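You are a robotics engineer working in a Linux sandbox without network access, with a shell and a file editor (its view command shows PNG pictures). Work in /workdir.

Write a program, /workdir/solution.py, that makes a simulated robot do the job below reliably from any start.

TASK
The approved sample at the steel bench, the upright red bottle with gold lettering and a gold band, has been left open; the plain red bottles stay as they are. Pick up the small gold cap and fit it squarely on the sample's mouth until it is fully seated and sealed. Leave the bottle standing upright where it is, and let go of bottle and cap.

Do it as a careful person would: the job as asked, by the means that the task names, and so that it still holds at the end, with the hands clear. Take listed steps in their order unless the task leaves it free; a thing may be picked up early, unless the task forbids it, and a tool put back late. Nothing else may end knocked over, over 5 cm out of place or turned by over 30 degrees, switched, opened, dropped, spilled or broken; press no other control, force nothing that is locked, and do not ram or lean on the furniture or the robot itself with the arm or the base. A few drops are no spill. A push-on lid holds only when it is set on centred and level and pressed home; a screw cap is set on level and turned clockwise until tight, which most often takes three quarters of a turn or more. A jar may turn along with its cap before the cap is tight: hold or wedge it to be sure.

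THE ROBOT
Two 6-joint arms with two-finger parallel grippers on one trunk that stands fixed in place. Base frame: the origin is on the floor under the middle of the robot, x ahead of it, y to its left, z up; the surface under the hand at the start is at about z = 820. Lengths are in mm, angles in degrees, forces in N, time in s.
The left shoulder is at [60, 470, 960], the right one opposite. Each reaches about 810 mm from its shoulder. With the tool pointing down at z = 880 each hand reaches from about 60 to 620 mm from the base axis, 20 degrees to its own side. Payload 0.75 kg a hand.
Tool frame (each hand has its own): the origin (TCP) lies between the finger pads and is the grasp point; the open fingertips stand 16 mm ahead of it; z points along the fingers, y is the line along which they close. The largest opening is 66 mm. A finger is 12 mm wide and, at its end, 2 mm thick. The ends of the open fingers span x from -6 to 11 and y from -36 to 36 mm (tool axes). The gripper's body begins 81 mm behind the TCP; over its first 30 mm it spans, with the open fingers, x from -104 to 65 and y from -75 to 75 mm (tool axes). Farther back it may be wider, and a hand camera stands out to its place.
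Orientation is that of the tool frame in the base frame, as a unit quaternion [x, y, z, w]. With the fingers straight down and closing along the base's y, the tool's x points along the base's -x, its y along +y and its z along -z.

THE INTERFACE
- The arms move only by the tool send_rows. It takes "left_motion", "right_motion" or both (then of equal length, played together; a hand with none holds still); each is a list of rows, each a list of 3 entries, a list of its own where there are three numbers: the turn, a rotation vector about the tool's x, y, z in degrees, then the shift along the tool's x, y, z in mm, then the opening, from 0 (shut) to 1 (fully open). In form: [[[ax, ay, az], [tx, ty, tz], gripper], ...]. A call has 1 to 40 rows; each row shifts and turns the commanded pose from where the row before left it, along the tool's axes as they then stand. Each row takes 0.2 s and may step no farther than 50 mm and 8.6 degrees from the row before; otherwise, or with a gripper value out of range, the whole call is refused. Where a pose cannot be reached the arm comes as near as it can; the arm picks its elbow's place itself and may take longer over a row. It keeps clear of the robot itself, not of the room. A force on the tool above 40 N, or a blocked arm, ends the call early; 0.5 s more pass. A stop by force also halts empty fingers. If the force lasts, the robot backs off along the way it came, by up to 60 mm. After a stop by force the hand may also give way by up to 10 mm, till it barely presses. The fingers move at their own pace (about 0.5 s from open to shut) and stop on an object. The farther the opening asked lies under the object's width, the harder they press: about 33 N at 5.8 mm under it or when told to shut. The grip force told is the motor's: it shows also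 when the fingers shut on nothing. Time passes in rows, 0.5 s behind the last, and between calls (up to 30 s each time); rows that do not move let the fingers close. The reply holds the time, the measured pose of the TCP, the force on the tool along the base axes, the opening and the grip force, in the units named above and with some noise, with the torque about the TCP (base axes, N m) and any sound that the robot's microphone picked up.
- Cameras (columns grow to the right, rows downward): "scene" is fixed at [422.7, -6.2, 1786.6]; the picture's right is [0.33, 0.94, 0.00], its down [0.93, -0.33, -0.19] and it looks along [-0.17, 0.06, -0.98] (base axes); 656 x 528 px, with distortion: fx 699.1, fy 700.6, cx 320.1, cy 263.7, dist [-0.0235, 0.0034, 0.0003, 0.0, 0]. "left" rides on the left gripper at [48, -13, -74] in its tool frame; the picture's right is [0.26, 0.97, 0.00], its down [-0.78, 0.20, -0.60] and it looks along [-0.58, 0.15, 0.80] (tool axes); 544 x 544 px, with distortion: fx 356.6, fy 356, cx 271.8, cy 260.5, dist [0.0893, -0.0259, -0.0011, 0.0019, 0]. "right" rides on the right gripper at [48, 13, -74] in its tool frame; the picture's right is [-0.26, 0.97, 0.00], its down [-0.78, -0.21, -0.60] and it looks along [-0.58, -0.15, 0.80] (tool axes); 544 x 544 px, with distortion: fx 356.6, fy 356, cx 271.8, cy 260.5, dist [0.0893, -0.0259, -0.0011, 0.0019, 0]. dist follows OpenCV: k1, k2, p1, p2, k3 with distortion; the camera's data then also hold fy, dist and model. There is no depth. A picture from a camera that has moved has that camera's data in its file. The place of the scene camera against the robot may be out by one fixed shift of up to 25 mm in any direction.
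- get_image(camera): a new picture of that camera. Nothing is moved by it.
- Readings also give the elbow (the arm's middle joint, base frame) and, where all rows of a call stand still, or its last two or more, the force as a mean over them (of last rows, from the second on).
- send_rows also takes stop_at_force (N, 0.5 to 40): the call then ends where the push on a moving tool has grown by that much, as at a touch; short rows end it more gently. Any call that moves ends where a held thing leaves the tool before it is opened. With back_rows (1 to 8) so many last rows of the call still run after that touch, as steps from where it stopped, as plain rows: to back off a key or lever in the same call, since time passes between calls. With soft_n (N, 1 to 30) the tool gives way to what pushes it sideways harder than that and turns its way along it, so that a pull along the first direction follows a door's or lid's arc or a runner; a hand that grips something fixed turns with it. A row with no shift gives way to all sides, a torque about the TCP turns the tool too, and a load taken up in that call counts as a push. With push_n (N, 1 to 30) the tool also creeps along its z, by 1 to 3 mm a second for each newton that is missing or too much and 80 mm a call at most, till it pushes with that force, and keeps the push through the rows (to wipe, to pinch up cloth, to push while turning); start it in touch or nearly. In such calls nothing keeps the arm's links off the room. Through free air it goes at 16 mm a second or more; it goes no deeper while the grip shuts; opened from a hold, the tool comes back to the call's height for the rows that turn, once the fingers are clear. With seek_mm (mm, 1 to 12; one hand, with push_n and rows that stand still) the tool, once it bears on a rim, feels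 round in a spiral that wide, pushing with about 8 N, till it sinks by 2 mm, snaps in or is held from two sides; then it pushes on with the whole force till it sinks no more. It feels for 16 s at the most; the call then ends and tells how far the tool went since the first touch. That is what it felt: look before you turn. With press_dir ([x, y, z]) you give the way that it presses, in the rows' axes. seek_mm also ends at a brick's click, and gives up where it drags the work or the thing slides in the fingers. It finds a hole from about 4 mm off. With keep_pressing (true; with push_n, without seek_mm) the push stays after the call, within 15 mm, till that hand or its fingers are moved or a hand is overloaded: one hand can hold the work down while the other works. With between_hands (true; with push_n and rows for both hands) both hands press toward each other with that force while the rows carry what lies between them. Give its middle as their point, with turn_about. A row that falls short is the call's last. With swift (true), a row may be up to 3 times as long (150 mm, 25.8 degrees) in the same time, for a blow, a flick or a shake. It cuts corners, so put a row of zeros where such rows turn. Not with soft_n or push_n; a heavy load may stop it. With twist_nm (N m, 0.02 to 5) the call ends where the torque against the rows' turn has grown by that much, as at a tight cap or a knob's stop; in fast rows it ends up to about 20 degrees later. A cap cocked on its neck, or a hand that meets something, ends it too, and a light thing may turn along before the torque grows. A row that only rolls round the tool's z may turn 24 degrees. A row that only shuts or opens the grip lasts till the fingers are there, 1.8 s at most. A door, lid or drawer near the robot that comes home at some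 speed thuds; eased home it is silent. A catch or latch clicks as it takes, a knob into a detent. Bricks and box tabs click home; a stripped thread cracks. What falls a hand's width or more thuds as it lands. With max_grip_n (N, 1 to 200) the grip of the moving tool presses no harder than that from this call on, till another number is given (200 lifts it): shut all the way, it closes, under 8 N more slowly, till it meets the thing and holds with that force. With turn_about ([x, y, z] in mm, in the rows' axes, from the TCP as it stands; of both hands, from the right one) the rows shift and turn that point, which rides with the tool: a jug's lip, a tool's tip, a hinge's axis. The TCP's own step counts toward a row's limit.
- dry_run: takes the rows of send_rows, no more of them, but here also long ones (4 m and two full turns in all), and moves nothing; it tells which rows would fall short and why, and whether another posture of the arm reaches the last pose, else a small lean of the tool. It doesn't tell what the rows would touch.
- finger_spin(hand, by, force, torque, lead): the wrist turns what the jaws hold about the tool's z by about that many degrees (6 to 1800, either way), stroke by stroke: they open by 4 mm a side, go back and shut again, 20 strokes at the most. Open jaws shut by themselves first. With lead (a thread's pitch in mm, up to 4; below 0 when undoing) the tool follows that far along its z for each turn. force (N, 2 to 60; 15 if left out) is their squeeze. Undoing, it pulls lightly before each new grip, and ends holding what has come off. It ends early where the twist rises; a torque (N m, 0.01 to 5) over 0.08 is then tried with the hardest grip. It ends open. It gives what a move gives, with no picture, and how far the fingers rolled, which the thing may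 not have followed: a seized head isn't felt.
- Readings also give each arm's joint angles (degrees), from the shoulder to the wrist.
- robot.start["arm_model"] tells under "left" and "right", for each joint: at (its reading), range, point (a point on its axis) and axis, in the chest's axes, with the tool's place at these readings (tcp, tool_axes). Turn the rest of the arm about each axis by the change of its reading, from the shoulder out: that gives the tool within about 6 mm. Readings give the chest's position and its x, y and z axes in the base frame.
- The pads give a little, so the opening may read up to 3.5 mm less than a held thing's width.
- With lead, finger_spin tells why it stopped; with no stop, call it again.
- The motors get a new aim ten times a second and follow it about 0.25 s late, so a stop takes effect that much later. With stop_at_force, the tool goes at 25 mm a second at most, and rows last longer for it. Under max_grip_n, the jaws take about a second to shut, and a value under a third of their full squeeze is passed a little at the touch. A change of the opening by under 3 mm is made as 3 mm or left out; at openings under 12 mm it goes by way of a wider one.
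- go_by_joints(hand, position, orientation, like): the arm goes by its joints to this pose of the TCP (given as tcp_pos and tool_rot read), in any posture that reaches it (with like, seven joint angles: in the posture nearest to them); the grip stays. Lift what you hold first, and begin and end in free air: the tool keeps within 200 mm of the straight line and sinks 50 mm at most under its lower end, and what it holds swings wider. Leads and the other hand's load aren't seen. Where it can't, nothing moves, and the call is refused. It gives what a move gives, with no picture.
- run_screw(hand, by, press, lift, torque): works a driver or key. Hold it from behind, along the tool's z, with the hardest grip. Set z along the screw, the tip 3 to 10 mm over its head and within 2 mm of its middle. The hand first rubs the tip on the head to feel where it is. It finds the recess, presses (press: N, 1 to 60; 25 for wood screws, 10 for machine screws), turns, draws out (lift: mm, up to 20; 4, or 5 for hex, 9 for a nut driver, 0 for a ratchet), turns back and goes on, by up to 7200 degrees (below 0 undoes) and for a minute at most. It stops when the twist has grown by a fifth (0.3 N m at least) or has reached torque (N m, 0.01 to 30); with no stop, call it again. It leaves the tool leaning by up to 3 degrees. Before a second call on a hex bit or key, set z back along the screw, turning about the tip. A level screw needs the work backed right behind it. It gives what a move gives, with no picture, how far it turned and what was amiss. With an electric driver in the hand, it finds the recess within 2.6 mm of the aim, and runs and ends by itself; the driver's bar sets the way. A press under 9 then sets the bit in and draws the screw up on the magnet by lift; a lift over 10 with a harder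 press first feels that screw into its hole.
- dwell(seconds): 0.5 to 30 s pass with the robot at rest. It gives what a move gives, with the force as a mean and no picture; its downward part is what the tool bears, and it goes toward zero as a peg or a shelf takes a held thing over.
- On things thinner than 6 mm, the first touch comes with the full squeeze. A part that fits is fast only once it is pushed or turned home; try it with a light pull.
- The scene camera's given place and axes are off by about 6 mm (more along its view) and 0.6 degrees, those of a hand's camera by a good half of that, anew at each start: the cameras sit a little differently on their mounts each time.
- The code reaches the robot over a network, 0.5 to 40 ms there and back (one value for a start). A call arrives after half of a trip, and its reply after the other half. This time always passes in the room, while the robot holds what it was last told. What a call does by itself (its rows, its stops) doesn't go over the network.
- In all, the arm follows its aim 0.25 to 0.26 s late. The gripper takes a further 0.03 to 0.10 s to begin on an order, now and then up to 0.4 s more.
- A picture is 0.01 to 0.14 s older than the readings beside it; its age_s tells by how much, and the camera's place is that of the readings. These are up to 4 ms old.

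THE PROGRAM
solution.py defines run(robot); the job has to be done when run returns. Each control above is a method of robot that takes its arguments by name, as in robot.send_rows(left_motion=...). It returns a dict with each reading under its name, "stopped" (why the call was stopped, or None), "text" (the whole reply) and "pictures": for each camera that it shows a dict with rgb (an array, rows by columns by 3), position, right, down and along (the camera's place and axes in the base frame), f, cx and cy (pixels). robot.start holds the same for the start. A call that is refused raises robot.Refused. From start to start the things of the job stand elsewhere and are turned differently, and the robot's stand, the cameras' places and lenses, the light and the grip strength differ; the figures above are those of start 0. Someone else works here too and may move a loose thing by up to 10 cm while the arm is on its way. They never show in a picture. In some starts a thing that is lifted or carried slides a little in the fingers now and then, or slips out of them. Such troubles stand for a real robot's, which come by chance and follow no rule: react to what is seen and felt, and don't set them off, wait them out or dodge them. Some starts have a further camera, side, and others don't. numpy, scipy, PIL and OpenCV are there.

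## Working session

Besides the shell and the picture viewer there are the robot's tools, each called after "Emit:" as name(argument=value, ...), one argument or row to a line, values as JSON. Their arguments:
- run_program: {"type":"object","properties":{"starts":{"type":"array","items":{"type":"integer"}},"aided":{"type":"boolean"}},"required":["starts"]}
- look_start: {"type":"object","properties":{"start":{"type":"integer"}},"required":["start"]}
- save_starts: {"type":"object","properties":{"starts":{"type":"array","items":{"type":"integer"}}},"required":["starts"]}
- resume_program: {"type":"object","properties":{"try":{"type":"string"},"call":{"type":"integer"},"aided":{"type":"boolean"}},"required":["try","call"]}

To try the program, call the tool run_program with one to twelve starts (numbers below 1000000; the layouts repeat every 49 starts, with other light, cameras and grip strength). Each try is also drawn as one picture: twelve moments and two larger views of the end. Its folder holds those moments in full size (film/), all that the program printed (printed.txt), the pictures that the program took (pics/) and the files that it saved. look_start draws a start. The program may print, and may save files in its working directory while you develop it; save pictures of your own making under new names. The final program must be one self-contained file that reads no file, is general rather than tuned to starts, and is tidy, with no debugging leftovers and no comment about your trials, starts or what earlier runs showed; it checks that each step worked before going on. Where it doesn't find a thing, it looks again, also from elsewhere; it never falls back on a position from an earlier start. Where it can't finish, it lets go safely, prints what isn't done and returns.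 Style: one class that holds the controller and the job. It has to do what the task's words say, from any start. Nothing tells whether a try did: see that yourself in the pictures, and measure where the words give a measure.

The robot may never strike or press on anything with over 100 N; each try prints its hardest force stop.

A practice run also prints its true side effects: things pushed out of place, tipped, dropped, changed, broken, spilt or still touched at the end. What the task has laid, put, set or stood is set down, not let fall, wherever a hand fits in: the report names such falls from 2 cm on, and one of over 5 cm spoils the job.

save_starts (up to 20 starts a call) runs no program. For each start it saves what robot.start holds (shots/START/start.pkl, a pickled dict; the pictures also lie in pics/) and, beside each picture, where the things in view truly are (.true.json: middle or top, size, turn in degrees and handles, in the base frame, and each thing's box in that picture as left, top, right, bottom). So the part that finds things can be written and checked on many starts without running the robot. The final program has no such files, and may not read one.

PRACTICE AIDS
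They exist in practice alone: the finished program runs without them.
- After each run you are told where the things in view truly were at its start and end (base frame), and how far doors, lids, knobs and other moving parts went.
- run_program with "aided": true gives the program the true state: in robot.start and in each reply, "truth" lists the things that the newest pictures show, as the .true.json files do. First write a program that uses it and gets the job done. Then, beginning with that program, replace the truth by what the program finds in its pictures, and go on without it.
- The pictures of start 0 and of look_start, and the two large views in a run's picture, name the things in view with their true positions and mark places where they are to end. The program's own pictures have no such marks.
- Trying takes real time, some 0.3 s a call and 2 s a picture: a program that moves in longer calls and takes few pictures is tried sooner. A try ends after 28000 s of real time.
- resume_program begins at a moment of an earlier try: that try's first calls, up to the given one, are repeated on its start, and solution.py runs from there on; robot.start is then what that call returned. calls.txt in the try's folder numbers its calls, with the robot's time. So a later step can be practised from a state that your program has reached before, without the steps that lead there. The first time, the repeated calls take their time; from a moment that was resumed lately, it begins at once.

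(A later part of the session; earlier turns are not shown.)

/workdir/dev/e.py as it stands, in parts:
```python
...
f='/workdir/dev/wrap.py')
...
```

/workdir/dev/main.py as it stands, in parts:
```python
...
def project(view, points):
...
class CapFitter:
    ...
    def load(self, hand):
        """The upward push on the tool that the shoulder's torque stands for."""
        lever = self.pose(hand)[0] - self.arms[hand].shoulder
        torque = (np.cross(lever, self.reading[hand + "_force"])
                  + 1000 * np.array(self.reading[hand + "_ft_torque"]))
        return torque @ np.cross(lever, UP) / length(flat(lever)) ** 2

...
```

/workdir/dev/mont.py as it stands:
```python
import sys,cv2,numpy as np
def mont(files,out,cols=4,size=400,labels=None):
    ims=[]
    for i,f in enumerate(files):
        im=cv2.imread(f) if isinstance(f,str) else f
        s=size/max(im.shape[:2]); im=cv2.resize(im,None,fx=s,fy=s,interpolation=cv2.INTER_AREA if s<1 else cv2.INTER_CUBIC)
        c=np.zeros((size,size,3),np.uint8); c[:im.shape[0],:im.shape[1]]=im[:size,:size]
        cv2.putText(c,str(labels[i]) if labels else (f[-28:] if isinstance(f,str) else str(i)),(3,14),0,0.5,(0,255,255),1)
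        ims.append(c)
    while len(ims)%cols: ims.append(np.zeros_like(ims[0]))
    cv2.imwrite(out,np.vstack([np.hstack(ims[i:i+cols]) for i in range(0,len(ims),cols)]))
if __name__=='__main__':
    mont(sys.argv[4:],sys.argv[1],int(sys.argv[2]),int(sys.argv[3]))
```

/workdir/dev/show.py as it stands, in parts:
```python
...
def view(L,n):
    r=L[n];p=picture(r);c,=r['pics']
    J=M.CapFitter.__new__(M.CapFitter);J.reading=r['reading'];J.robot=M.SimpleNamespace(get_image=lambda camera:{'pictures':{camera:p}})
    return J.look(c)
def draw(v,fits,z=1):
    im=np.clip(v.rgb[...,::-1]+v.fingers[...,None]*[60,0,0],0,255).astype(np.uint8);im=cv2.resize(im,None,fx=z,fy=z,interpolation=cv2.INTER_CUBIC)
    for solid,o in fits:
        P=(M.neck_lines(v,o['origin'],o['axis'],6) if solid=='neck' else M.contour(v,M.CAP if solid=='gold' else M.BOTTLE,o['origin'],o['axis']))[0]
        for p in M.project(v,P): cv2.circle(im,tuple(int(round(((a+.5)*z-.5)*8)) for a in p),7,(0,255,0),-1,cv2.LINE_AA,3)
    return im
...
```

```bash
cd /workdir; cat dev/wrap.py dev/ld.py dev/ed.py dev/show.py; ls runs | tail -20
```

```text
# ---- development wrapper: logs estimates beside the truth ----
import pickle, traceback, inspect
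np.set_printoptions(precision=2, suppress=True, linewidth=220)
_fit = fit
FITS = []
def fit(view, solid, guess, upright, radius, *a, **k):
    f = _fit(view, solid, guess, upright, radius, *a, **k)
    FITS.append(dict(n=view.n, cam=view.cam, solid=solid.colour, guess=np.array(guess), up=np.array(upright), radius=radius, args=a, out=dict(vars(f)), by=inspect.stack()[1].function))
    print('    fit', view.n, view.cam, solid.colour, f.origin, 'ax', np.degrees(f.axis), 'sup %.2f' % f.support)
    return f
_fit_neck = fit_neck
def fit_neck(view, mouth, axis, cap):
    f = _fit_neck(view, mouth, axis, cap)
    FITS.append(dict(n=view.n, cam=view.cam, solid='neck', guess=np.array(mouth), up=np.array(axis), cap=dict(vars(cap)), out=dict(vars(f), support=f.lead), by='neck'))
    return f
_lettering = lettering
def lettering(v, b):
    s = _lettering(v, b); print('    lettering %.3f' % s); return s
class Spy:
    def __init__(s, robot):
        s.r = robot; s.start = robot.start; s.Refused = robot.Refused; s.n = 0; s.truth = {}; s.log = []; s.last = robot.start; s.maxtilt = 0; s.note(robot.start, 'start')
    def note(s, rep, tag):
        t = rep.get('truth') or []
        for o in (t.get('things', t) if isinstance(t, dict) else t): s.truth[o['name']] = o
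        s.cap = s.truth.get('gold bottle cap'); s.bot = s.truth.get('approved sample bottle')
        if s.bot: s.maxtilt = max(s.maxtilt, s.bot['tilt'])
        r = {k: v for k, v in rep.items() if k not in ('pictures', 'truth')}
        r['pics'] = {c: {k: v for k, v in p.items() if k != 'rgb'} for c, p in (rep.get('pictures') or {}).items()}
        r.update(n=s.n, tag=tag, cap=s.cap, bot=s.bot); s.log.append(r); s.n += 1
        return rep
    def rel(s):
        if not (s.cap and s.bot): return ''
        return 'TRUE rel %s tilt %s %s' % (np.array(s.cap['centre']) - s.bot['centre'] - [0, 0, 117.5], s.cap['tilt'], s.bot['tilt'])
    def get_image(s, **k): return s.note(s.r.get_image(**k), 'pic')
    def go_by_joints(s, **k): return s.send_rows(**k)
    def send_rows(s, **k):
        st = [f.function for f in inspect.stack()[1:9]]
        tag = '<'.join([f for f in st if f not in ('play', 'send', 'shift', 'go_by_joints', 'drive', 'work', 'do_job', 'run', '<module>', 'main')][:3])
        h = k.get('hand') or [x for x in k if x.endswith('_motion')][0][:-7]
        r = s.note(s.r.go_by_joints(**k), 'J' + tag) if 'hand' in k else s.note(s.r.send_rows(**k), tag)
        aim = s.job.inverse(h, np.array(k['position']), Rotation.from_quat(k['orientation']).as_matrix()) if 'hand' in k else s.job.arms[h].aim
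        if aim is None: aim = np.zeros(6)
        s.log[-1].update(hand=h, aim=aim.copy())
        ex = [l for l in r['text'].split('\n') if not l.startswith(('t:', 'left', 'right', 'chest'))]
        q = s.job.inverse(h, np.array(r[h + '_tcp_pos']), Rotation.from_quat(r[h + '_tool_rot']).as_matrix()); s.log[-1]['q'] = q
        print(s.n - 1, h[0], tag, r[h + '_tcp_pos'], 'F', r[h + '_force'], 'w', r[h + '_gripper_width'], 'lag', (aim - q).round(1), s.rel(), *ex)
        return r
class Dev(CapFitter):
    def see_held_cap(s, v):
        k = len(FITS)
        try: c = super().see_held_cap(v); FITS[k]['out'] = dict(vars(c)); return c
        finally: FITS[k]['by'] = 'see_held_cap'; del FITS[k + 1:]
    def look(s, c):
        v = super().look(c); v.n = s.robot.n - 1; v.cam = c; return v
    def sight_mouth(s, known):
        m = super().sight_mouth(known); f = swing(m.axis, UP); g = f @ (s.where(s.carrier, s.held.rim) - m.origin); a = f @ s.pose(s.carrier)[1] @ s.held.axis
        s.robot.log[-1].update(gap=g, axis=a, looks=m.looks); return m
    def inspect(s, v, b):
        super().inspect(v, b); s.robot.log[-1].update(note='capped %s square %s lettering %.3f' % (s.capped, s.square, _lettering(v, b)))
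    def dip(s, *a):
        super().dip(*a); s.dips = getattr(s, 'dips', '') + 'xO'[bool(s.capped)]
def run(robot):
    spy = Spy(robot)
    if not all(c in (robot.start.get('pictures') or {}) for c in HANDS):
        o = {h: float(robot.start[h + '_gripper_width'] > 60) for h in HANDS}
        spy.start = dict(robot.start, pictures={c: spy.get_image(camera=c)['pictures'][c] for c in ('scene',) + HANDS})
        spy.start.setdefault('arm_model', {h: dict(point=np.array([[60.0, 470.0, -48.1], [60.0, 470.0, 0.0], [60.0, 470.0, 0.0], [132.1, 345.8, 270.0], [223.7, 188.0, 352.0], [269.5, 109.1, 392.9]]) * (1, g, 1), tcp=[268.2, g * 111.3, 193.2]) for h, g in zip(HANDS, (1, -1))})
    spy.job = job = Dev(spy)
    if spy.start is not robot.start:
        for h in HANDS: job.arms[h].opening = o[h]
    try: job.do_job()
    except Exception: print(traceback.format_exc())
    pickle.dump((spy.log, FITS), open('log.pkl', 'wb'))
    print('END t', job.reading['t'], 'calls', spy.n, 'snapped', job.snapped, 'dips', getattr(job, 'dips', []), 'presses', job.presses, spy.rel(), 'maxtilt', spy.maxtilt, 'stops', sum(bool(r['stopped']) for r in spy.log))
import builtins, io
_out = io.StringIO()
def print(*a):
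    builtins.print(*a, file=_out); s = str(a[0])
    if not (s.startswith(' ') or s.isdigit()): builtins.print(*a)
    if s == 'END': open('trace.txt', 'w').write(_out.getvalue())
import sys,pickle,glob,cv2,os
sys.path.insert(0,os.path.dirname(__file__))
import numpy as np
np.set_printoptions(precision=1,suppress=True,linewidth=220)
def load(run):
    L,F=pickle.load(open(run+'/log.pkl','rb'))[:2]
    files=sorted(f for f in glob.glob(run+'/pics/*.png') if not os.path.basename(f).startswith('000_'))
    P=[r for r in L if r['tag']=='pic']
    for r,f in zip(P,files): r['file']=f
    last=None
    for r in L:
        if 'left_tcp_pos' in r: last=r
        r['reading']=last
    return L,F
def picture(r):
    (c,p),=r['pics'].items();assert r['file'].endswith(c+'.png')
    return dict(p,rgb=cv2.imread(r['file'])[...,::-1])
def rel(r):
    if not(r['cap'] and r['bot']): return np.zeros(3)
    return np.array(r['cap']['centre'])-r['bot']['centre']-[0,0,117.5]
def load_(r,h):
    l=np.array(r[h+'_tcp_pos'])-[60,470 if h=='left' else -470,960]
    return (np.cross(l,r[h+'_force'])+1000*np.array(r[h+'_ft_torque']))@np.cross(l,[0,0,1])/(l[:2]@l[:2])
def s(a,f='%.1f'): return '['+' '.join(f%x for x in a)+']'
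if __name__=='__main__':
    L,F=load(sys.argv[1]);a=int(sys.argv[2]) if len(sys.argv)>2 else 1;b=int(sys.argv[3]) if len(sys.argv)>3 else None
    for r in L[a:b]:
        tr='T'+s(rel(r))+' %s %s'%(r['cap']['tilt'],r['bot']['tilt']) if r['cap'] and r['bot'] else ''
        if 'hand' in r:
            h=r['hand'];ex=[l for l in r['text'].split('\n') if not l.startswith(('t:','left','right','chest'))]
            print(r['n'],h[0],'<'.join(r['tag'].split('<')[:2]),s(r[h+'_tcp_pos']),'F'+s(r[h+'_force'],'%.0f'),'L%.0f'%load_(r,h),'w%.0f'%r[h+'_gripper_width'],'lag'+s(r['aim']-r['q']),tr,*[e[:150] for e in ex])
        for f in F:
            if f['n']==r['n']: print('  ',r['n'],f['cam'][0],f['solid'],s(f['out']['origin']),'ax'+s(np.degrees(f['out']['axis'][:2])),'%.2f'%f['out']['support'])
        if 'note' in r: print('  ',r['note'])
        if 'gap' in r: print('  CMP',s(r['gap']),s(np.degrees(r['axis'][:2])),tr)
def sub(*pairs,f='/workdir/dev/main.py'):
    s=open(f).read()
    for a,b in pairs:
        if isinstance(a,tuple):
            assert s.count(a[0])==1,(s.count(a[0]),a[0]); i=s.index(a[0]); j=s.index(a[1],i+1); s=s[:i]+b+s[j:]
        else:
            assert s.count(a)==1,(s.count(a),a); s=s.replace(a,b)
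    open(f,'w').write(s)
from ld import *
import main as M
from mont import mont
def view(L,n):
    r=L[n];p=picture(r);c,=r['pics']
    J=M.CapFitter.__new__(M.CapFitter);J.reading=r['reading'];J.robot=M.SimpleNamespace(get_image=lambda camera:{'pictures':{camera:p}})
    return J.look(c)
def draw(v,fits,z=1):
    im=np.clip(v.rgb[...,::-1]+v.fingers[...,None]*[60,0,0],0,255).astype(np.uint8);im=cv2.resize(im,None,fx=z,fy=z,interpolation=cv2.INTER_CUBIC)
    for solid,o in fits:
        P=(M.neck_lines(v,o['origin'],o['axis'],6) if solid=='neck' else M.contour(v,M.CAP if solid=='gold' else M.BOTTLE,o['origin'],o['axis']))[0]
        for p in M.project(v,P): cv2.circle(im,tuple(int(round(((a+.5)*z-.5)*8)) for a in p),7,(0,255,0),-1,cv2.LINE_AA,3)
    return im
if __name__=='__main__':
    L,F=load(sys.argv[1]);ns=[int(a) for a in sys.argv[2:]] or sorted({f['n'] for f in F})
    ims=[draw(view(L,n),[(f['solid'],f['out']) for f in F if f['n']==n]) for n in ns]
    mont(ims,'dev/m1.png',min(4,len(ns)),480 if len(ns)>3 else 544,ns)
009_start7
010_start0
011_start0
012_start0
013_start0
013_start11
013_start15
013_start26
014_start10
014_start12
014_start13
014_start14
014_start16
014_start2
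014_start3
014_start4
014_start5
014_start6
014_start8
014_start9
```

```bash
cd /workdir; cat dev/main.py dev/wrap.py > solution.py; python3 -c "import solution"
```

```text
(no output)
```

Emit:
run_program(
  starts=[2,13,5,9],
  aided=true,
)

```text
start 2: the program ran to its end; ended at 103 s after 82 calls; force stops 0; side effects: none; picture: runs/015_start2/film.png
truly, at the start (base frame, mm): approved sample bottle middle [390.0, -78.0, 942.0], turned -90.0 degrees; bench scale tare button middle [294.0, -133.0, 839.0], slid to -0.0 (shut 0.0, open 2.0); bench scale middle [380.0, -78.0, 829.0], turned -90.0 degrees; gold bottle cap middle [450.0, 122.0, 833.0], turned -90.0 degrees
truly, at the end (base frame, mm): approved sample bottle middle [390.0, -77.0, 942.0], turned -90.0 degrees; gold bottle cap middle [390.0, -77.0, 1037.0], turned -108.0 degrees; bench scale tare button middle [294.0, -133.0, 839.0], slid to -0.0 (shut 0.0, open 2.0); bench scale middle [380.0, -78.0, 829.0], turned -90.0 degrees; plain red bottle middle [575.0, 342.0, 924.0], turned -10.0 degrees; gold band decal middle [533.0, -305.0, 820.0], its own corners [[517.0, -231.0, 820.0], [523.0, -381.0, 820.0], [549.0, -380.0, 820.0], [543.0, -230.0, 820.0]], 100% lying open
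truly, parts that move: bench scale tare button slides from 0 (shut) to 2 (open) mm: -0 at the start, -0 to -0 on the way, -0 at the end; conveyor main switch turns from 0 (shut) to 90 (open) degrees: 90 at the start, 90 to 90 on the way, 90 at the end; speed dial turns from 0 (shut) to 180 (open) degrees: 90 at the start, 90 to 90 on the way, 90 at the end; green start key slides from 0 (shut) to 6 (open) mm: -0 at the start, -0 to -0 on the way, -0 at the end; red stop key slides from 0 (shut) to 6 (open) mm: -0 at the start, -0 to -0 on the way, -0 at the end
Done: the cap is seated on the sample.
END t 103.3 calls 83 snapped True dips O presses 1 TRUE rel [  0.    0.  -22.5] tilt 0 0 maxtilt 1 stops 0

start 13: the program ran to its end; ended at 78 s after 64 calls; force stops 0; side effects: none; picture: runs/015_start13/film.png
truly, at the start (base frame, mm): approved sample bottle middle [340.0, -58.0, 942.0], turned -90.0 degrees; bench scale tare button middle [244.0, -113.0, 839.0], slid to -0.0 (shut 0.0, open 2.0); bench scale middle [330.0, -58.0, 829.0], turned -90.0 degrees; gold bottle cap middle [400.0, 142.0, 833.0], turned -90.0 degrees; gold band decal middle [483.0, -255.0, 820.0], its own corners [[467.0, -181.0, 820.0], [473.0, -331.0, 820.0], [499.0, -330.0, 820.0], [493.0, -180.0, 820.0]], 100% lying open; plain red bottle middle [525.0, 362.0, 924.0], turned -10.0 degrees; green rubber squeegee middle [510.0, 252.0, 822.0], turned -102.0 degrees; gold band decal middle [526.0, -255.0, 820.0], its own corners [[513.0, -180.0, 820.0], [513.0, -330.0, 820.0], [539.0, -330.0, 820.0], [539.0, -180.0, 820.0]], 100% lying open
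truly, at the end (base frame, mm): approved sample bottle middle [340.0, -58.0, 942.0], turned -90.0 degrees; gold bottle cap middle [340.0, -58.0, 1037.0], turned -110.0 degrees; bench scale tare button middle [244.0, -113.0, 839.0], slid to -0.0 (shut 0.0, open 2.0); bench scale middle [330.0, -58.0, 829.0], turned -90.0 degrees; plain red bottle middle [525.0, 362.0, 924.0], turned -10.0 degrees; gold band decal middle [483.0, -255.0, 820.0], its own corners [[467.0, -181.0, 820.0], [473.0, -331.0, 820.0], [499.0, -330.0, 820.0], [493.0, -180.0, 820.0]], 100% lying open; green rubber squeegee middle [510.0, 252.0, 822.0], turned -102.0 degrees; gold band decal middle [526.0, -255.0, 820.0], its own corners [[513.0, -180.0, 820.0], [513.0, -330.0, 820.0], [539.0, -330.0, 820.0], [539.0, -180.0, 820.0]], 100% lying open; film with spare decals middle [528.0, -285.0, 820.0], its own corners [[460.0, -165.0, 820.0], [460.0, -405.0, 820.0], [595.0, -405.0, 820.0], [595.0, -165.0, 820.0]], 100% lying open; gold name decal middle [526.0, -372.0, 820.0], its own corners [[476.0, -357.0, 820.0], [478.0, -393.0, 820.0], [576.0, -388.0, 820.0], [574.0, -352.0, 820.0]], 100% lying open
truly, parts that move: bench scale tare button slides from 0 (shut) to 2 (open) mm: -0 at the start, -0 to -0 on the way, -0 at the end; conveyor main switch turns from 0 (shut) to 90 (open) degrees: 90 at the start, 90 to 90 on the way, 90 at the end; speed dial turns from 0 (shut) to 180 (open) degrees: 90 at the start, 90 to 90 on the way, 90 at the end; green start key slides from 0 (shut) to 6 (open) mm: -0 at the start, -0 to -0 on the way, -0 at the end; red stop key slides from 0 (shut) to 6 (open) mm: -0 at the start, -0 to -0 on the way, -0 at the end
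Done: the cap is seated on the sample.
END t 77.9 calls 65 snapped True dips O presses 0 TRUE rel [  0.    0.  -22.5] tilt 0 0 maxtilt 0 stops 0

start 5: the program ran to its end; ended at 323 s after 240 calls; force stops 0; side effects: none; picture: runs/015_start5/film.png
truly, at the start (base frame, mm): approved sample bottle middle [347.0, -150.0, 942.0], turned -90.0 degrees; bench scale tare button middle [251.0, -205.0, 839.0], slid to -0.0 (shut 0.0, open 2.0); bench scale middle [337.0, -150.0, 829.0], turned -90.0 degrees; plain red bottle middle [532.0, 270.0, 924.0], turned -10.0 degrees; water spray trigger middle [640.0, 635.0, 1000.0], turned to -0.0 degrees (shut 0.0, open 20.0); gold band decal middle [533.0, -255.0, 820.0], its own corners [[517.0, -180.0, 820.0], [523.0, -330.0, 820.0], [549.0, -330.0, 820.0], [543.0, -180.0, 820.0]], 100% lying open; gold bottle cap middle [407.0, 50.0, 833.0], turned -90.0 degrees; gold band decal middle [576.0, -255.0, 820.0], its own corners [[563.0, -180.0, 820.0], [563.0, -330.0, 820.0], [589.0, -330.0, 820.0], [589.0, -180.0, 820.0]], 100% lying open
truly, at the end (base frame, mm): approved sample bottle middle [347.0, -150.0, 942.0], turned -90.0 degrees; gold bottle cap middle [347.0, -150.0, 1037.0], turned -93.0 degrees; bench scale tare button middle [251.0, -205.0, 839.0], slid to -0.0 (shut 0.0, open 2.0); bench scale middle [337.0, -150.0, 829.0], turned -90.0 degrees; plain red bottle middle [532.0, 270.0, 924.0], turned -10.0 degrees; green rubber squeegee middle [517.0, 160.0, 822.0], turned -102.0 degrees; gold band decal middle [533.0, -255.0, 820.0], its own corners [[517.0, -180.0, 820.0], [523.0, -330.0, 820.0], [549.0, -330.0, 820.0], [543.0, -180.0, 820.0]], 100% lying open
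truly, parts that move: bench scale tare button slides from 0 (shut) to 2 (open) mm: -0 at the start, -0 to -0 on the way, -0 at the end; water spray trigger turns from 0 (shut) to 20 (open) degrees: -0 at the start, -0 to -0 on the way, -0 at the end; conveyor main switch turns from 0 (shut) to 90 (open) degrees: 90 at the start, 90 to 90 on the way, 90 at the end; speed dial turns from 0 (shut) to 180 (open) degrees: 90 at the start, 90 to 90 on the way, 90 at the end; green start key slides from 0 (shut) to 6 (open) mm: -0 at the start, -0 to -0 on the way, -0 at the end
Setback: the cap is not where it was
Setback: the cap is not where it was
Setback: the cap is not where it was
Setback: the cap is not where it was
Setback: the cap is not where it was
Setback: the cap is not where it was
Setback: the cap is not where it was
Setback: the cap is not where it was
Done: the cap is seated on the sample.
END t 322.8 calls 241 snapped True dips O presses 0 TRUE rel [  0.    0.  -22.5] tilt 0 0 maxtilt 0 stops 0

start 9: the program ran to its end; ended at 131 s after 105 calls; force stops 0; side effects: none; picture: runs/015_start9/film.png
truly, at the start (base frame, mm): approved sample bottle middle [440.0, -74.0, 942.0], turned -90.0 degrees; bench scale tare button middle [344.0, -129.0, 839.0], slid to -0.0 (shut 0.0, open 2.0); bench scale middle [430.0, -74.0, 829.0], turned -90.0 degrees; gold bottle cap middle [500.0, 126.0, 833.0], turned -90.0 degrees
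truly, at the end (base frame, mm): approved sample bottle middle [440.0, -74.0, 942.0], turned -90.0 degrees; gold bottle cap middle [440.0, -74.0, 1037.0], turned -110.0 degrees; bench scale tare button middle [344.0, -129.0, 839.0], slid to -0.0 (shut 0.0, open 2.0); bench scale middle [430.0, -74.0, 829.0], turned -90.0 degrees
truly, parts that move: bench scale tare button slides from 0 (shut) to 2 (open) mm: -0 at the start, -0 to -0 on the way, -0 at the end; conveyor main switch turns from 0 (shut) to 90 (open) degrees: 90 at the start, 90 to 90 on the way, 90 at the end; speed dial turns from 0 (shut) to 180 (open) degrees: 90 at the start, 90 to 90 on the way, 90 at the end; green start key slides from 0 (shut) to 6 (open) mm: -0 at the start, -0 to -0 on the way, -0 at the end; red stop key slides from 0 (shut) to 6 (open) mm: -0 at the start, -0 to -0 on the way, -0 at the end
Done: the cap is seated on the sample.
END t 130.6 calls 106 snapped True dips O presses 0 TRUE rel [  0.    0.  -22.5] tilt 0 0 maxtilt 0 stops 0
```

```bash
cd /workdir; python3 dev/ld.py runs/015_start5 1 40; python3 dev/ld.py runs/015_start9 1 70
```

```text
1 l Jmove<travel [232.3 265.8 1145.5] F[7 -8 11] L2 w66 lag[-0.2 -1.2 0.2 -0.1 -0.4 -0.0] T[60.0 200.0 -226.5] 0 0
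2 r Jmove<travel [231.7 -265.0 1144.8] F[8 8 10] L1 w66 lag[0.1 -1.4 0.2 -0.3 -0.4 0.1] T[60.0 200.0 -226.5] 0 0
4 r move<travel [256.8 -238.4 1097.5] F[8 8 8] L2 w66 lag[-0.4 -1.1 -0.4 -0.0 0.1 0.2] T[60.0 200.0 -226.5] 0 0
   5 r red [346.6 -160.2 1047.2] ax[2.3 -2.7] 0.80
   5 r gold [347.5 -159.9 1030.3] ax[4.6 -6.6] 0.08
   5 r gold [328.7 -150.2 1038.5] ax[-0.7 -0.7] 0.06
   capped False square False lettering 0.178
7 r move<travel [233.5 -263.8 1139.8] F[-5 -9 -12] L-4 w66 lag[-0.0 0.2 -0.9 0.2 0.1 0.3] T[60.0 200.0 -226.5] 0 0
8 l move<travel [319.7 149.4 1108.7] F[-8 12 -8] L-3 w66 lag[0.1 -0.4 -0.4 0.1 -0.9 -0.1] T[60.0 200.0 -226.5] 0 0
9 l move<travel [321.7 151.6 901.7] F[2 -3 7] L6 w66 lag[0.4 -0.1 0.0 0.3 -0.4 -0.3] T[60.0 200.0 -226.5] 0 0
   10 l gold [418.4 62.5 797.4] ax[-5.3 11.1] 0.59
11 l move<rise [320.4 152.7 1105.4] F[-1 0 -10] L-8 w66 lag[0.1 -1.3 -1.8 0.2 0.8 0.1] T[60.0 200.0 -226.5] 0 0
12 l move<travel [231.3 217.6 1110.7] F[8 -11 6] L1 w66 lag[0.5 -1.7 0.3 0.4 -0.1 -0.6] T[60.0 200.0 -226.5] 0 0
13 l move<travel [232.7 220.5 1011.6] F[-0 -3 7] L5 w66 lag[0.1 0.2 -0.4 -0.1 -0.1 -0.0] T[60.0 200.0 -226.5] 0 0
   14 l gold [435.4 47.8 757.7] ax[-0.0 2.4] 0.65
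15 l move<rise [232.3 220.1 1113.5] F[-1 1 -10] L-8 w66 lag[0.2 -1.2 -1.0 -0.2 0.2 0.1] T[60.0 200.0 -226.5] 0 0
16 l move<travel [313.6 152.6 1110.1] F[-7 8 -5] L-2 w66 lag[0.5 -0.1 -0.8 0.1 -0.4 -0.4] T[60.0 200.0 -226.5] 0 0
17 l move<travel [316.7 153.2 878.7] F[1 -4 7] L7 w66 lag[0.2 -0.3 0.2 0.1 -0.1 -0.3] T[60.0 200.0 -226.5] 0 0
   18 l gold [420.8 69.6 817.8] ax[4.1 3.3] 0.85
19 l move<rise [316.9 154.0 1107.4] F[-1 -2 -8] L-8 w66 lag[-0.1 -1.7 -0.9 0.0 -0.1 0.3] T[60.0 200.0 -226.5] 0 0
20 l move<travel [232.4 263.4 1142.9] F[7 -9 8] L2 w66 lag[0.1 -1.2 0.3 0.2 0.0 0.2] T[60.0 200.0 -226.5] 0 0
22 r move<travel [258.6 -237.8 1098.6] F[8 10 9] L2 w66 lag[-0.3 -1.5 0.1 -0.2 -0.5 0.3] T[60.0 200.0 -226.5] 0 0
   23 r red [346.6 -160.0 1047.6] ax[2.3 -2.6] 0.80
   23 r gold [346.8 -154.3 1033.2] ax[-2.1 0.2] 0.09
   23 r gold [329.5 -136.4 1019.2] ax[3.3 -0.5] 0.08
   capped False square False lettering 0.176
25 r move<travel [233.8 -262.5 1138.4] F[-6 -8 -13] L-5 w66 lag[0.0 0.2 -1.3 -0.0 0.7 0.2] T[60.0 200.0 -226.5] 0 0
26 l move<travel [322.8 150.5 1109.2] F[-8 11 -9] L-5 w66 lag[-0.0 -0.4 -0.7 0.0 -0.2 -0.1] T[60.0 200.0 -226.5] 0 0
27 l move<travel [323.0 153.6 902.5] F[2 -3 7] L7 w66 lag[-0.2 -0.1 0.3 -0.5 -0.6 0.2] T[60.0 200.0 -226.5] 0 0
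   28 l gold [418.3 61.6 797.2] ax[-4.3 12.0] 0.59
29 l move<rise [322.3 151.9 1107.4] F[-0 1 -9] L-8 w66 lag[0.1 -1.9 -0.6 0.1 -0.2 -0.3] T[60.0 200.0 -226.5] 0 0
30 l move<travel [233.7 219.4 1110.1] F[8 -11 6] L1 w66 lag[-0.3 -1.4 -0.1 -0.3 0.3 0.1] T[60.0 200.0 -226.5] 0 0
31 l move<travel [232.5 217.1 1013.5] F[2 -2 8] L6 w66 lag[-0.2 -0.1 0.2 -0.2 -0.4 0.1] T[60.0 200.0 -226.5] 0 0
   32 l gold [433.2 50.1 758.6] ax[0.4 1.0] 0.60
33 l move<rise [232.1 217.0 1111.2] F[1 -2 -6] L-7 w66 lag[-0.1 -1.6 -0.3 -0.2 -0.3 0.0] T[60.0 200.0 -226.5] 0 0
34 l move<travel [315.7 153.3 1106.8] F[-6 8 -4] L-2 w66 lag[-0.2 -0.4 -0.7 -0.3 -0.2 0.5] T[60.0 200.0 -226.5] 0 0
35 l move<travel [314.9 153.0 879.4] F[1 -3 8] L7 w66 lag[-0.1 -0.3 0.4 -0.2 -0.6 0.0] T[60.0 200.0 -226.5] 0 0
   36 l gold [420.7 69.7 817.4] ax[4.0 3.3] 0.86
37 l move<rise [314.4 152.8 1108.5] F[1 2 -10] L-8 w66 lag[-0.1 -1.6 -0.9 0.0 0.3 -0.0] T[60.0 200.0 -226.5] 0 0
38 l move<travel [232.4 264.1 1140.8] F[8 -8 6] L0 w66 lag[-0.4 -1.2 0.1 -0.2 0.3 0.5] T[60.0 200.0 -226.5] 0 0
1 l Jmove<travel [232.3 264.8 1145.1] F[6 -10 10] L0 w66 lag[0.1 -1.3 0.2 0.2 -0.2 -0.1] T[60.0 200.0 -226.5] 0 0
2 r Jmove<travel [232.1 -264.5 1144.0] F[6 9 11] L2 w66 lag[-0.1 -1.5 0.2 -0.5 -0.3 0.3] T[60.0 200.0 -226.5] 0 0
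4 r move<travel [323.5 -170.2 1097.0] F[-6 -5 -1] L0 w66 lag[-0.1 0.5 -1.6 -0.0 0.4 -0.1] T[60.0 200.0 -226.5] 0 0
   5 r red [439.3 -77.3 1051.2] ax[1.2 -2.9] 0.75
   5 r gold [440.9 -77.2 1036.7] ax[-3.8 0.1] 0.07
   5 r gold [449.0 -66.8 1047.6] ax[5.1 -2.0] 0.14
   capped False square False lettering 0.159
7 r move<travel [232.6 -262.3 1139.0] F[9 8 7] L0 w66 lag[-0.1 -1.4 -0.5 -0.1 0.8 0.1] T[60.0 200.0 -226.5] 0 0
8 l move<travel [375.9 192.4 1108.4] F[-11 9 -8] L-4 w66 lag[0.3 -0.1 -0.7 -0.1 -0.7 -0.1] T[60.0 200.0 -226.5] 0 0
9 l move<travel [378.6 192.6 902.1] F[0 -3 6] L6 w66 lag[0.0 -0.1 0.3 -0.1 -0.5 0.0] T[60.0 200.0 -226.5] 0 0
   10 l gold [499.2 107.2 825.5] ax[-3.7 -1.2] 0.88
11 l move<rise [380.2 190.2 1108.5] F[0 1 -8] L-7 w66 lag[0.0 -2.2 -0.4 0.1 0.2 -0.2] T[60.0 200.0 -226.5] 0 0
12 l move<travel [230.5 239.5 1112.7] F[8 -10 7] L1 w66 lag[-0.2 -2.4 1.2 -0.2 0.2 0.0] T[60.0 200.0 -226.5] 0 0
13 l move<travel [225.2 242.8 1040.0] F[7 -10 6] L1 w66 lag[-0.1 -1.6 0.1 -0.1 0.0 0.2] T[60.0 200.0 -226.5] 0 0
   14 l gold [510.1 104.6 832.7] ax[-3.8 -0.9] 0.91
15 l move<rise [224.6 243.2 1108.3] F[-6 9 -11] L-4 w66 lag[0.1 0.1 -1.0 -0.3 0.7 -0.1] T[60.0 200.0 -226.5] 0 0
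16 l move<travel [381.2 179.0 1110.8] F[-12 10 -8] L-3 w66 lag[0.2 -0.5 -0.0 0.0 -0.8 0.1] T[60.0 200.0 -226.5] 0 0
17 l move<travel [380.7 181.4 907.0] F[2 -3 7] L6 w66 lag[0.2 -0.1 -0.0 0.5 -0.1 -0.3] T[60.0 200.0 -226.5] 0 0
   18 l gold [500.1 107.5 826.2] ax[-3.6 -1.2] 0.88
19 l move<approach [454.6 142.8 882.0] F[-10 8 4] L1 w66 lag[0.4 -0.1 -0.9 0.3 0.0 -0.3] T[60.0 200.0 -226.5] 0 0
   20 l gold [498.3 109.7 825.5] ax[-3.8 -1.8] 0.84
21 l move<approach [484.1 122.3 857.5] F[-13 10 2] L-0 w66 lag[0.3 -0.4 -0.8 -0.0 0.3 -0.3] T[60.0 200.0 -226.5] 0 0
   22 l gold [497.9 111.0 824.4] ax[-3.7 -1.8] 0.82
23 l move<pick [499.1 111.2 847.1] F[-12 10 2] L-0 w66 lag[-0.0 -0.5 -0.4 0.4 -0.2 -0.1] T[60.0 200.0 -226.5] 0 0
24 l set_opening<pick [498.4 110.8 847.0] F[-12 10 3] L0 w34 lag[0.0 -0.4 -0.4 0.1 -0.3 0.0] T[58.0 199.0 -225.5] 0 0
25 l move<hand_over [496.5 111.8 874.3] F[-2 1 -10] L-10 w34 lag[-0.1 -2.6 -0.6 -0.1 -0.2 0.1] T[55.0 199.0 -198.5] 1 0
26 l Jmove<set_down [367.9 98.8 868.2] F[10 -12 -6] L-4 w34 lag[-0.0 -2.3 0.2 0.1 -0.3 -0.4] T[-71.0 188.0 -204.5] 0 0
27 l Jlower<set_down [366.9 98.6 868.2] F[2 -3 5] L5 w34 lag[-0.0 -0.3 -0.1 0.3 0.0 0.1] T[-72.0 187.0 -204.5] 1 0
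28 l Jlower<set_down [367.4 98.6 866.4] F[1 -3 7] L7 w34 lag[-0.1 -0.2 -0.0 0.2 0.1 0.1] T[-71.0 187.0 -206.5] 1 0
29 l Jlower<set_down [367.1 99.1 863.7] F[3 -2 7] L7 w34 lag[-0.2 -0.2 0.0 0.1 0.0 0.2] T[-72.0 187.0 -209.5] 1 0
30 l Jlower<set_down [366.2 99.5 860.8] F[3 -3 6] L5 w34 lag[-0.2 -0.1 -0.2 0.1 0.2 0.2] T[-73.0 188.0 -212.5] 1 0
31 l Jlower<set_down [366.0 98.6 858.3] F[2 -2 6] L6 w34 lag[-0.2 -0.1 -0.0 0.1 -0.1 0.2] T[-73.0 187.0 -215.5] 1 0
32 l Jlower<set_down [366.6 98.6 855.3] F[3 -3 6] L6 w34 lag[-0.3 -0.2 0.1 0.1 -0.1 0.2] T[-73.0 186.0 -218.5] 1 0
33 l Jlower<set_down [365.2 99.3 851.7] F[3 -3 7] L7 w34 lag[-0.2 -0.1 -0.2 0.1 0.1 0.2] T[-75.0 187.0 -221.5] 1 0
34 l Jlower<set_down [365.2 99.4 847.9] F[0 1 5] L4 w34 lag[-0.2 -0.1 -0.2 0.1 -0.0 0.3] T[-75.0 187.0 -225.5] 1 0
35 l Jlower<set_down [366.2 98.6 847.8] F[-2 0 8] L7 w34 lag[-0.2 0.2 -0.3 0.2 0.0 0.2] T[-74.0 187.0 -226.5] 0 0
36 l Jlower<set_down [366.4 98.3 847.6] F[-4 5 12] L9 w34 lag[-0.2 0.6 -0.2 -0.2 -0.2 -0.0] T[-74.0 186.0 -226.5] 0 0
37 l Jlower<set_down [367.0 97.2 847.4] F[-4 2 14] L12 w34 lag[-0.3 0.8 -0.0 -0.3 -0.1 0.1] T[-73.0 185.0 -226.5] 0 0
38 l Jlet_go<set_down [366.9 97.0 847.5] F[2 -2 -5] L-3 w34 lag[0.0 -1.4 -0.3 0.2 0.0 0.0] T[-73.0 185.0 -225.5] 0 0
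39 l set_opening<let_go [367.0 97.1 847.4] F[2 -2 -5] L-4 w66 lag[0.1 -1.4 -0.1 0.1 -0.3 -0.1] T[-72.0 185.0 -226.5] 0 0
40 l Jmove<let_go [364.8 96.4 882.3] F[-2 0 -10] L-10 w66 lag[0.2 -2.2 -0.8 -0.2 0.3 -0.2] T[-72.0 185.0 -226.5] 0 0
41 l Jmove<rise [363.2 96.8 1110.8] F[-1 -1 -8] L-8 w66 lag[-0.1 -1.9 -1.0 -0.2 0.3 0.6] T[-72.0 185.0 -226.5] 0 0
42 l move<travel [232.5 266.6 1143.9] F[7 -9 9] L2 w66 lag[-0.2 -1.2 0.1 -0.2 0.0 0.4] T[-72.0 185.0 -226.5] 0 0
43 r move<travel [246.9 -55.4 1111.8] F[-5 -16 -8] L-3 w66 lag[0.4 0.3 -1.0 0.1 -0.5 -0.2] T[-72.0 185.0 -226.5] 0 0
44 r move<travel [267.3 2.4 904.8] F[-1 2 6] L6 w66 lag[0.0 -0.1 0.1 0.2 -0.6 -0.1] T[-72.0 185.0 -226.5] 0 0
   45 r gold [365.8 105.0 824.1] ax[2.0 -1.7] 0.84
46 r move<approach [331.9 57.2 876.0] F[-4 -8 6] L4 w66 lag[-0.0 -0.1 -0.8 0.1 -0.1 -0.0] T[-72.0 185.0 -226.5] 0 0
47 r move<approach [333.4 61.4 882.0] F[-1 -4 -3] L-4 w66 lag[0.3 -1.6 -1.1 0.2 0.1 -0.0] T[-72.0 185.0 -226.5] 0 0
   48 r gold [365.2 105.0 821.7] ax[2.2 -2.0] 0.76
49 r move<approach [353.2 92.8 855.4] F[-7 -16 4] L1 w66 lag[-0.1 -0.4 -0.8 0.1 0.5 -0.2] T[-72.0 185.0 -226.5] 0 0
   50 r gold [365.2 104.8 822.0] ax[2.1 -2.1] 0.73
51 r move<pick [364.0 104.7 844.8] F[-7 -17 4] L1 w66 lag[-0.1 -0.2 -1.0 -0.3 0.3 -0.0] T[-72.0 185.0 -226.5] 0 0
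52 r set_opening<pick [364.8 104.4 844.8] F[-3 -8 5] L3 w36 lag[-0.1 -0.2 -1.1 0.2 0.4 -0.0] T[-73.0 186.0 -225.5] 2 0
53 r move<rise [324.1 25.0 1099.3] F[2 3 -8] L-9 w36 lag[0.2 -2.6 -0.5 -0.1 -0.2 0.1] T[-111.0 105.0 28.5] 3 0
   54 r gold [324.5 25.2 1077.0] ax[1.3 0.4] 0.64
55 r move<set_on [392.0 -124.2 1107.1] F[10 13 6] L0 w36 lag[-0.1 -1.9 -0.6 0.0 0.0 -0.1] T[-43.0 -44.0 36.5] 3 0
56 l move<travel [318.4 61.0 1121.0] F[-8 14 -8] L-3 w66 lag[-0.4 -0.3 -0.6 0.0 -0.7 0.0] T[-43.0 -44.0 36.5] 3 0
   57 r gold [392.8 -123.6 1084.9] ax[-0.6 -0.5] 0.66
   58 l red [440.7 -90.3 1053.0] ax[-4.8 0.5] 0.81
   58 l gold [392.9 -132.7 1086.7] ax[-6.0 2.0] 0.72
  CMP [-44.8 -42.7 37.2] [-1.2 1.5] T[-43.0 -44.0 36.5] 3 0
59 r move<centre [436.4 -82.2 1090.1] F[-10 -10 -5] L-2 w36 lag[-0.2 0.1 -1.2 0.1 -0.1 0.2] T[1.0 -2.0 19.5] 1 0
60 r move<centre [436.0 -81.3 1088.7] F[-9 -8 -4] L-2 w36 lag[0.0 0.2 -1.3 0.1 0.2 0.2] T[0.0 0.0 18.5] 1 0
   61 r gold [436.7 -80.2 1066.6] ax[0.3 -2.2] 0.66
   61 r neck [435.0 -79.1 1049.2] ax[1.1 -3.9] 1.89
   62 l red [440.8 -90.1 1053.5] ax[-4.7 0.4] 0.80
   62 l gold [439.7 -90.6 1071.5] ax[-5.6 0.3] 0.66
  CMP [1.3 -0.2 17.5] [-0.8 0.8] T[0.0 0.0 18.5] 1 0
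63 r lower<dip [436.5 -80.9 1088.3] F[-1 -1 2] L3 w36 lag[-0.1 0.1 -0.6 0.2 0.2 0.2] T[1.0 0.0 17.5] 2 0
64 r lower<dip [435.2 -81.4 1083.7] F[2 -0 7] L5 w36 lag[-0.0 -0.0 -0.5 0.2 -0.2 0.3] T[0.0 -1.0 12.5] 2 0
65 r lower<dip [435.9 -80.0 1081.9] F[0 -0 6] L5 w36 lag[0.1 -0.2 0.0 0.3 -0.5 0.2] T[0.0 0.0 11.5] 2 0
66 r lower<dip [435.0 -80.1 1079.0] F[1 0 7] L6 w36 lag[0.1 -0.3 -0.1 0.3 -0.2 0.2] T[-1.0 1.0 8.5] 2 0
   67 r gold [435.6 -78.8 1056.9] ax[0.4 -1.9] 0.65
   67 r neck [436.2 -78.7 1048.5] ax[0.7 -3.5] 1.83
  CMP [-0.2 0.5 8.1] [-0.6 1.2] T[-1.0 1.0 8.5] 2 0
68 r lower<dip [434.9 -79.2 1077.6] F[1 -1 7] L6 w36 lag[0.0 -0.3 0.1 0.2 -0.3 0.2] T[-1.0 2.0 6.5] 2 0
69 r lower<dip [434.5 -79.5 1074.3] F[1 0 7] L6 w36 lag[-0.1 -0.4 0.2 0.2 -0.5 0.4] T[-1.0 1.0 3.5] 2 0
```

```bash
cd /workdir; cat > dev/crop.py <<'E'
from show import *
if __name__=='__main__':
    ims=[];labels=[]
    for arg in sys.argv[1:]:
        run,ns=arg.split(':');L,F=load('runs/'+run)
        for n in map(int,ns.split(',')):
            v=view(L,n);fs=[(f['solid'],f['out']) for f in F if f['n']==n]
            c=M.project(v,fs[-1][1]['origin']+[0,0,10]);d=np.linalg.norm(fs[-1][1]['origin']-v.origin);h=int(50*356/d);z=max(1,int(round(200/h)))
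            for k in ([],fs):
                im=draw(v,k,z);im=cv2.copyMakeBorder(im,h*z,h*z,h*z,h*z,cv2.BORDER_CONSTANT)
                x,y=(c*z).astype(int);ims.append(cv2.resize(im[y:y+2*h*z,x:x+2*h*z],(400,400)));labels.append('%s:%d'%(run[4:],n))
    mont(ims,'dev/m1.png',min(4,len(ims)) if len(ims)!=6 else 6,400 if len(ims)!=6 else 320,labels)
E
python3 dev/crop.py 015_start5:10,14,18 015_start9:14
```

```text
(no output)
```

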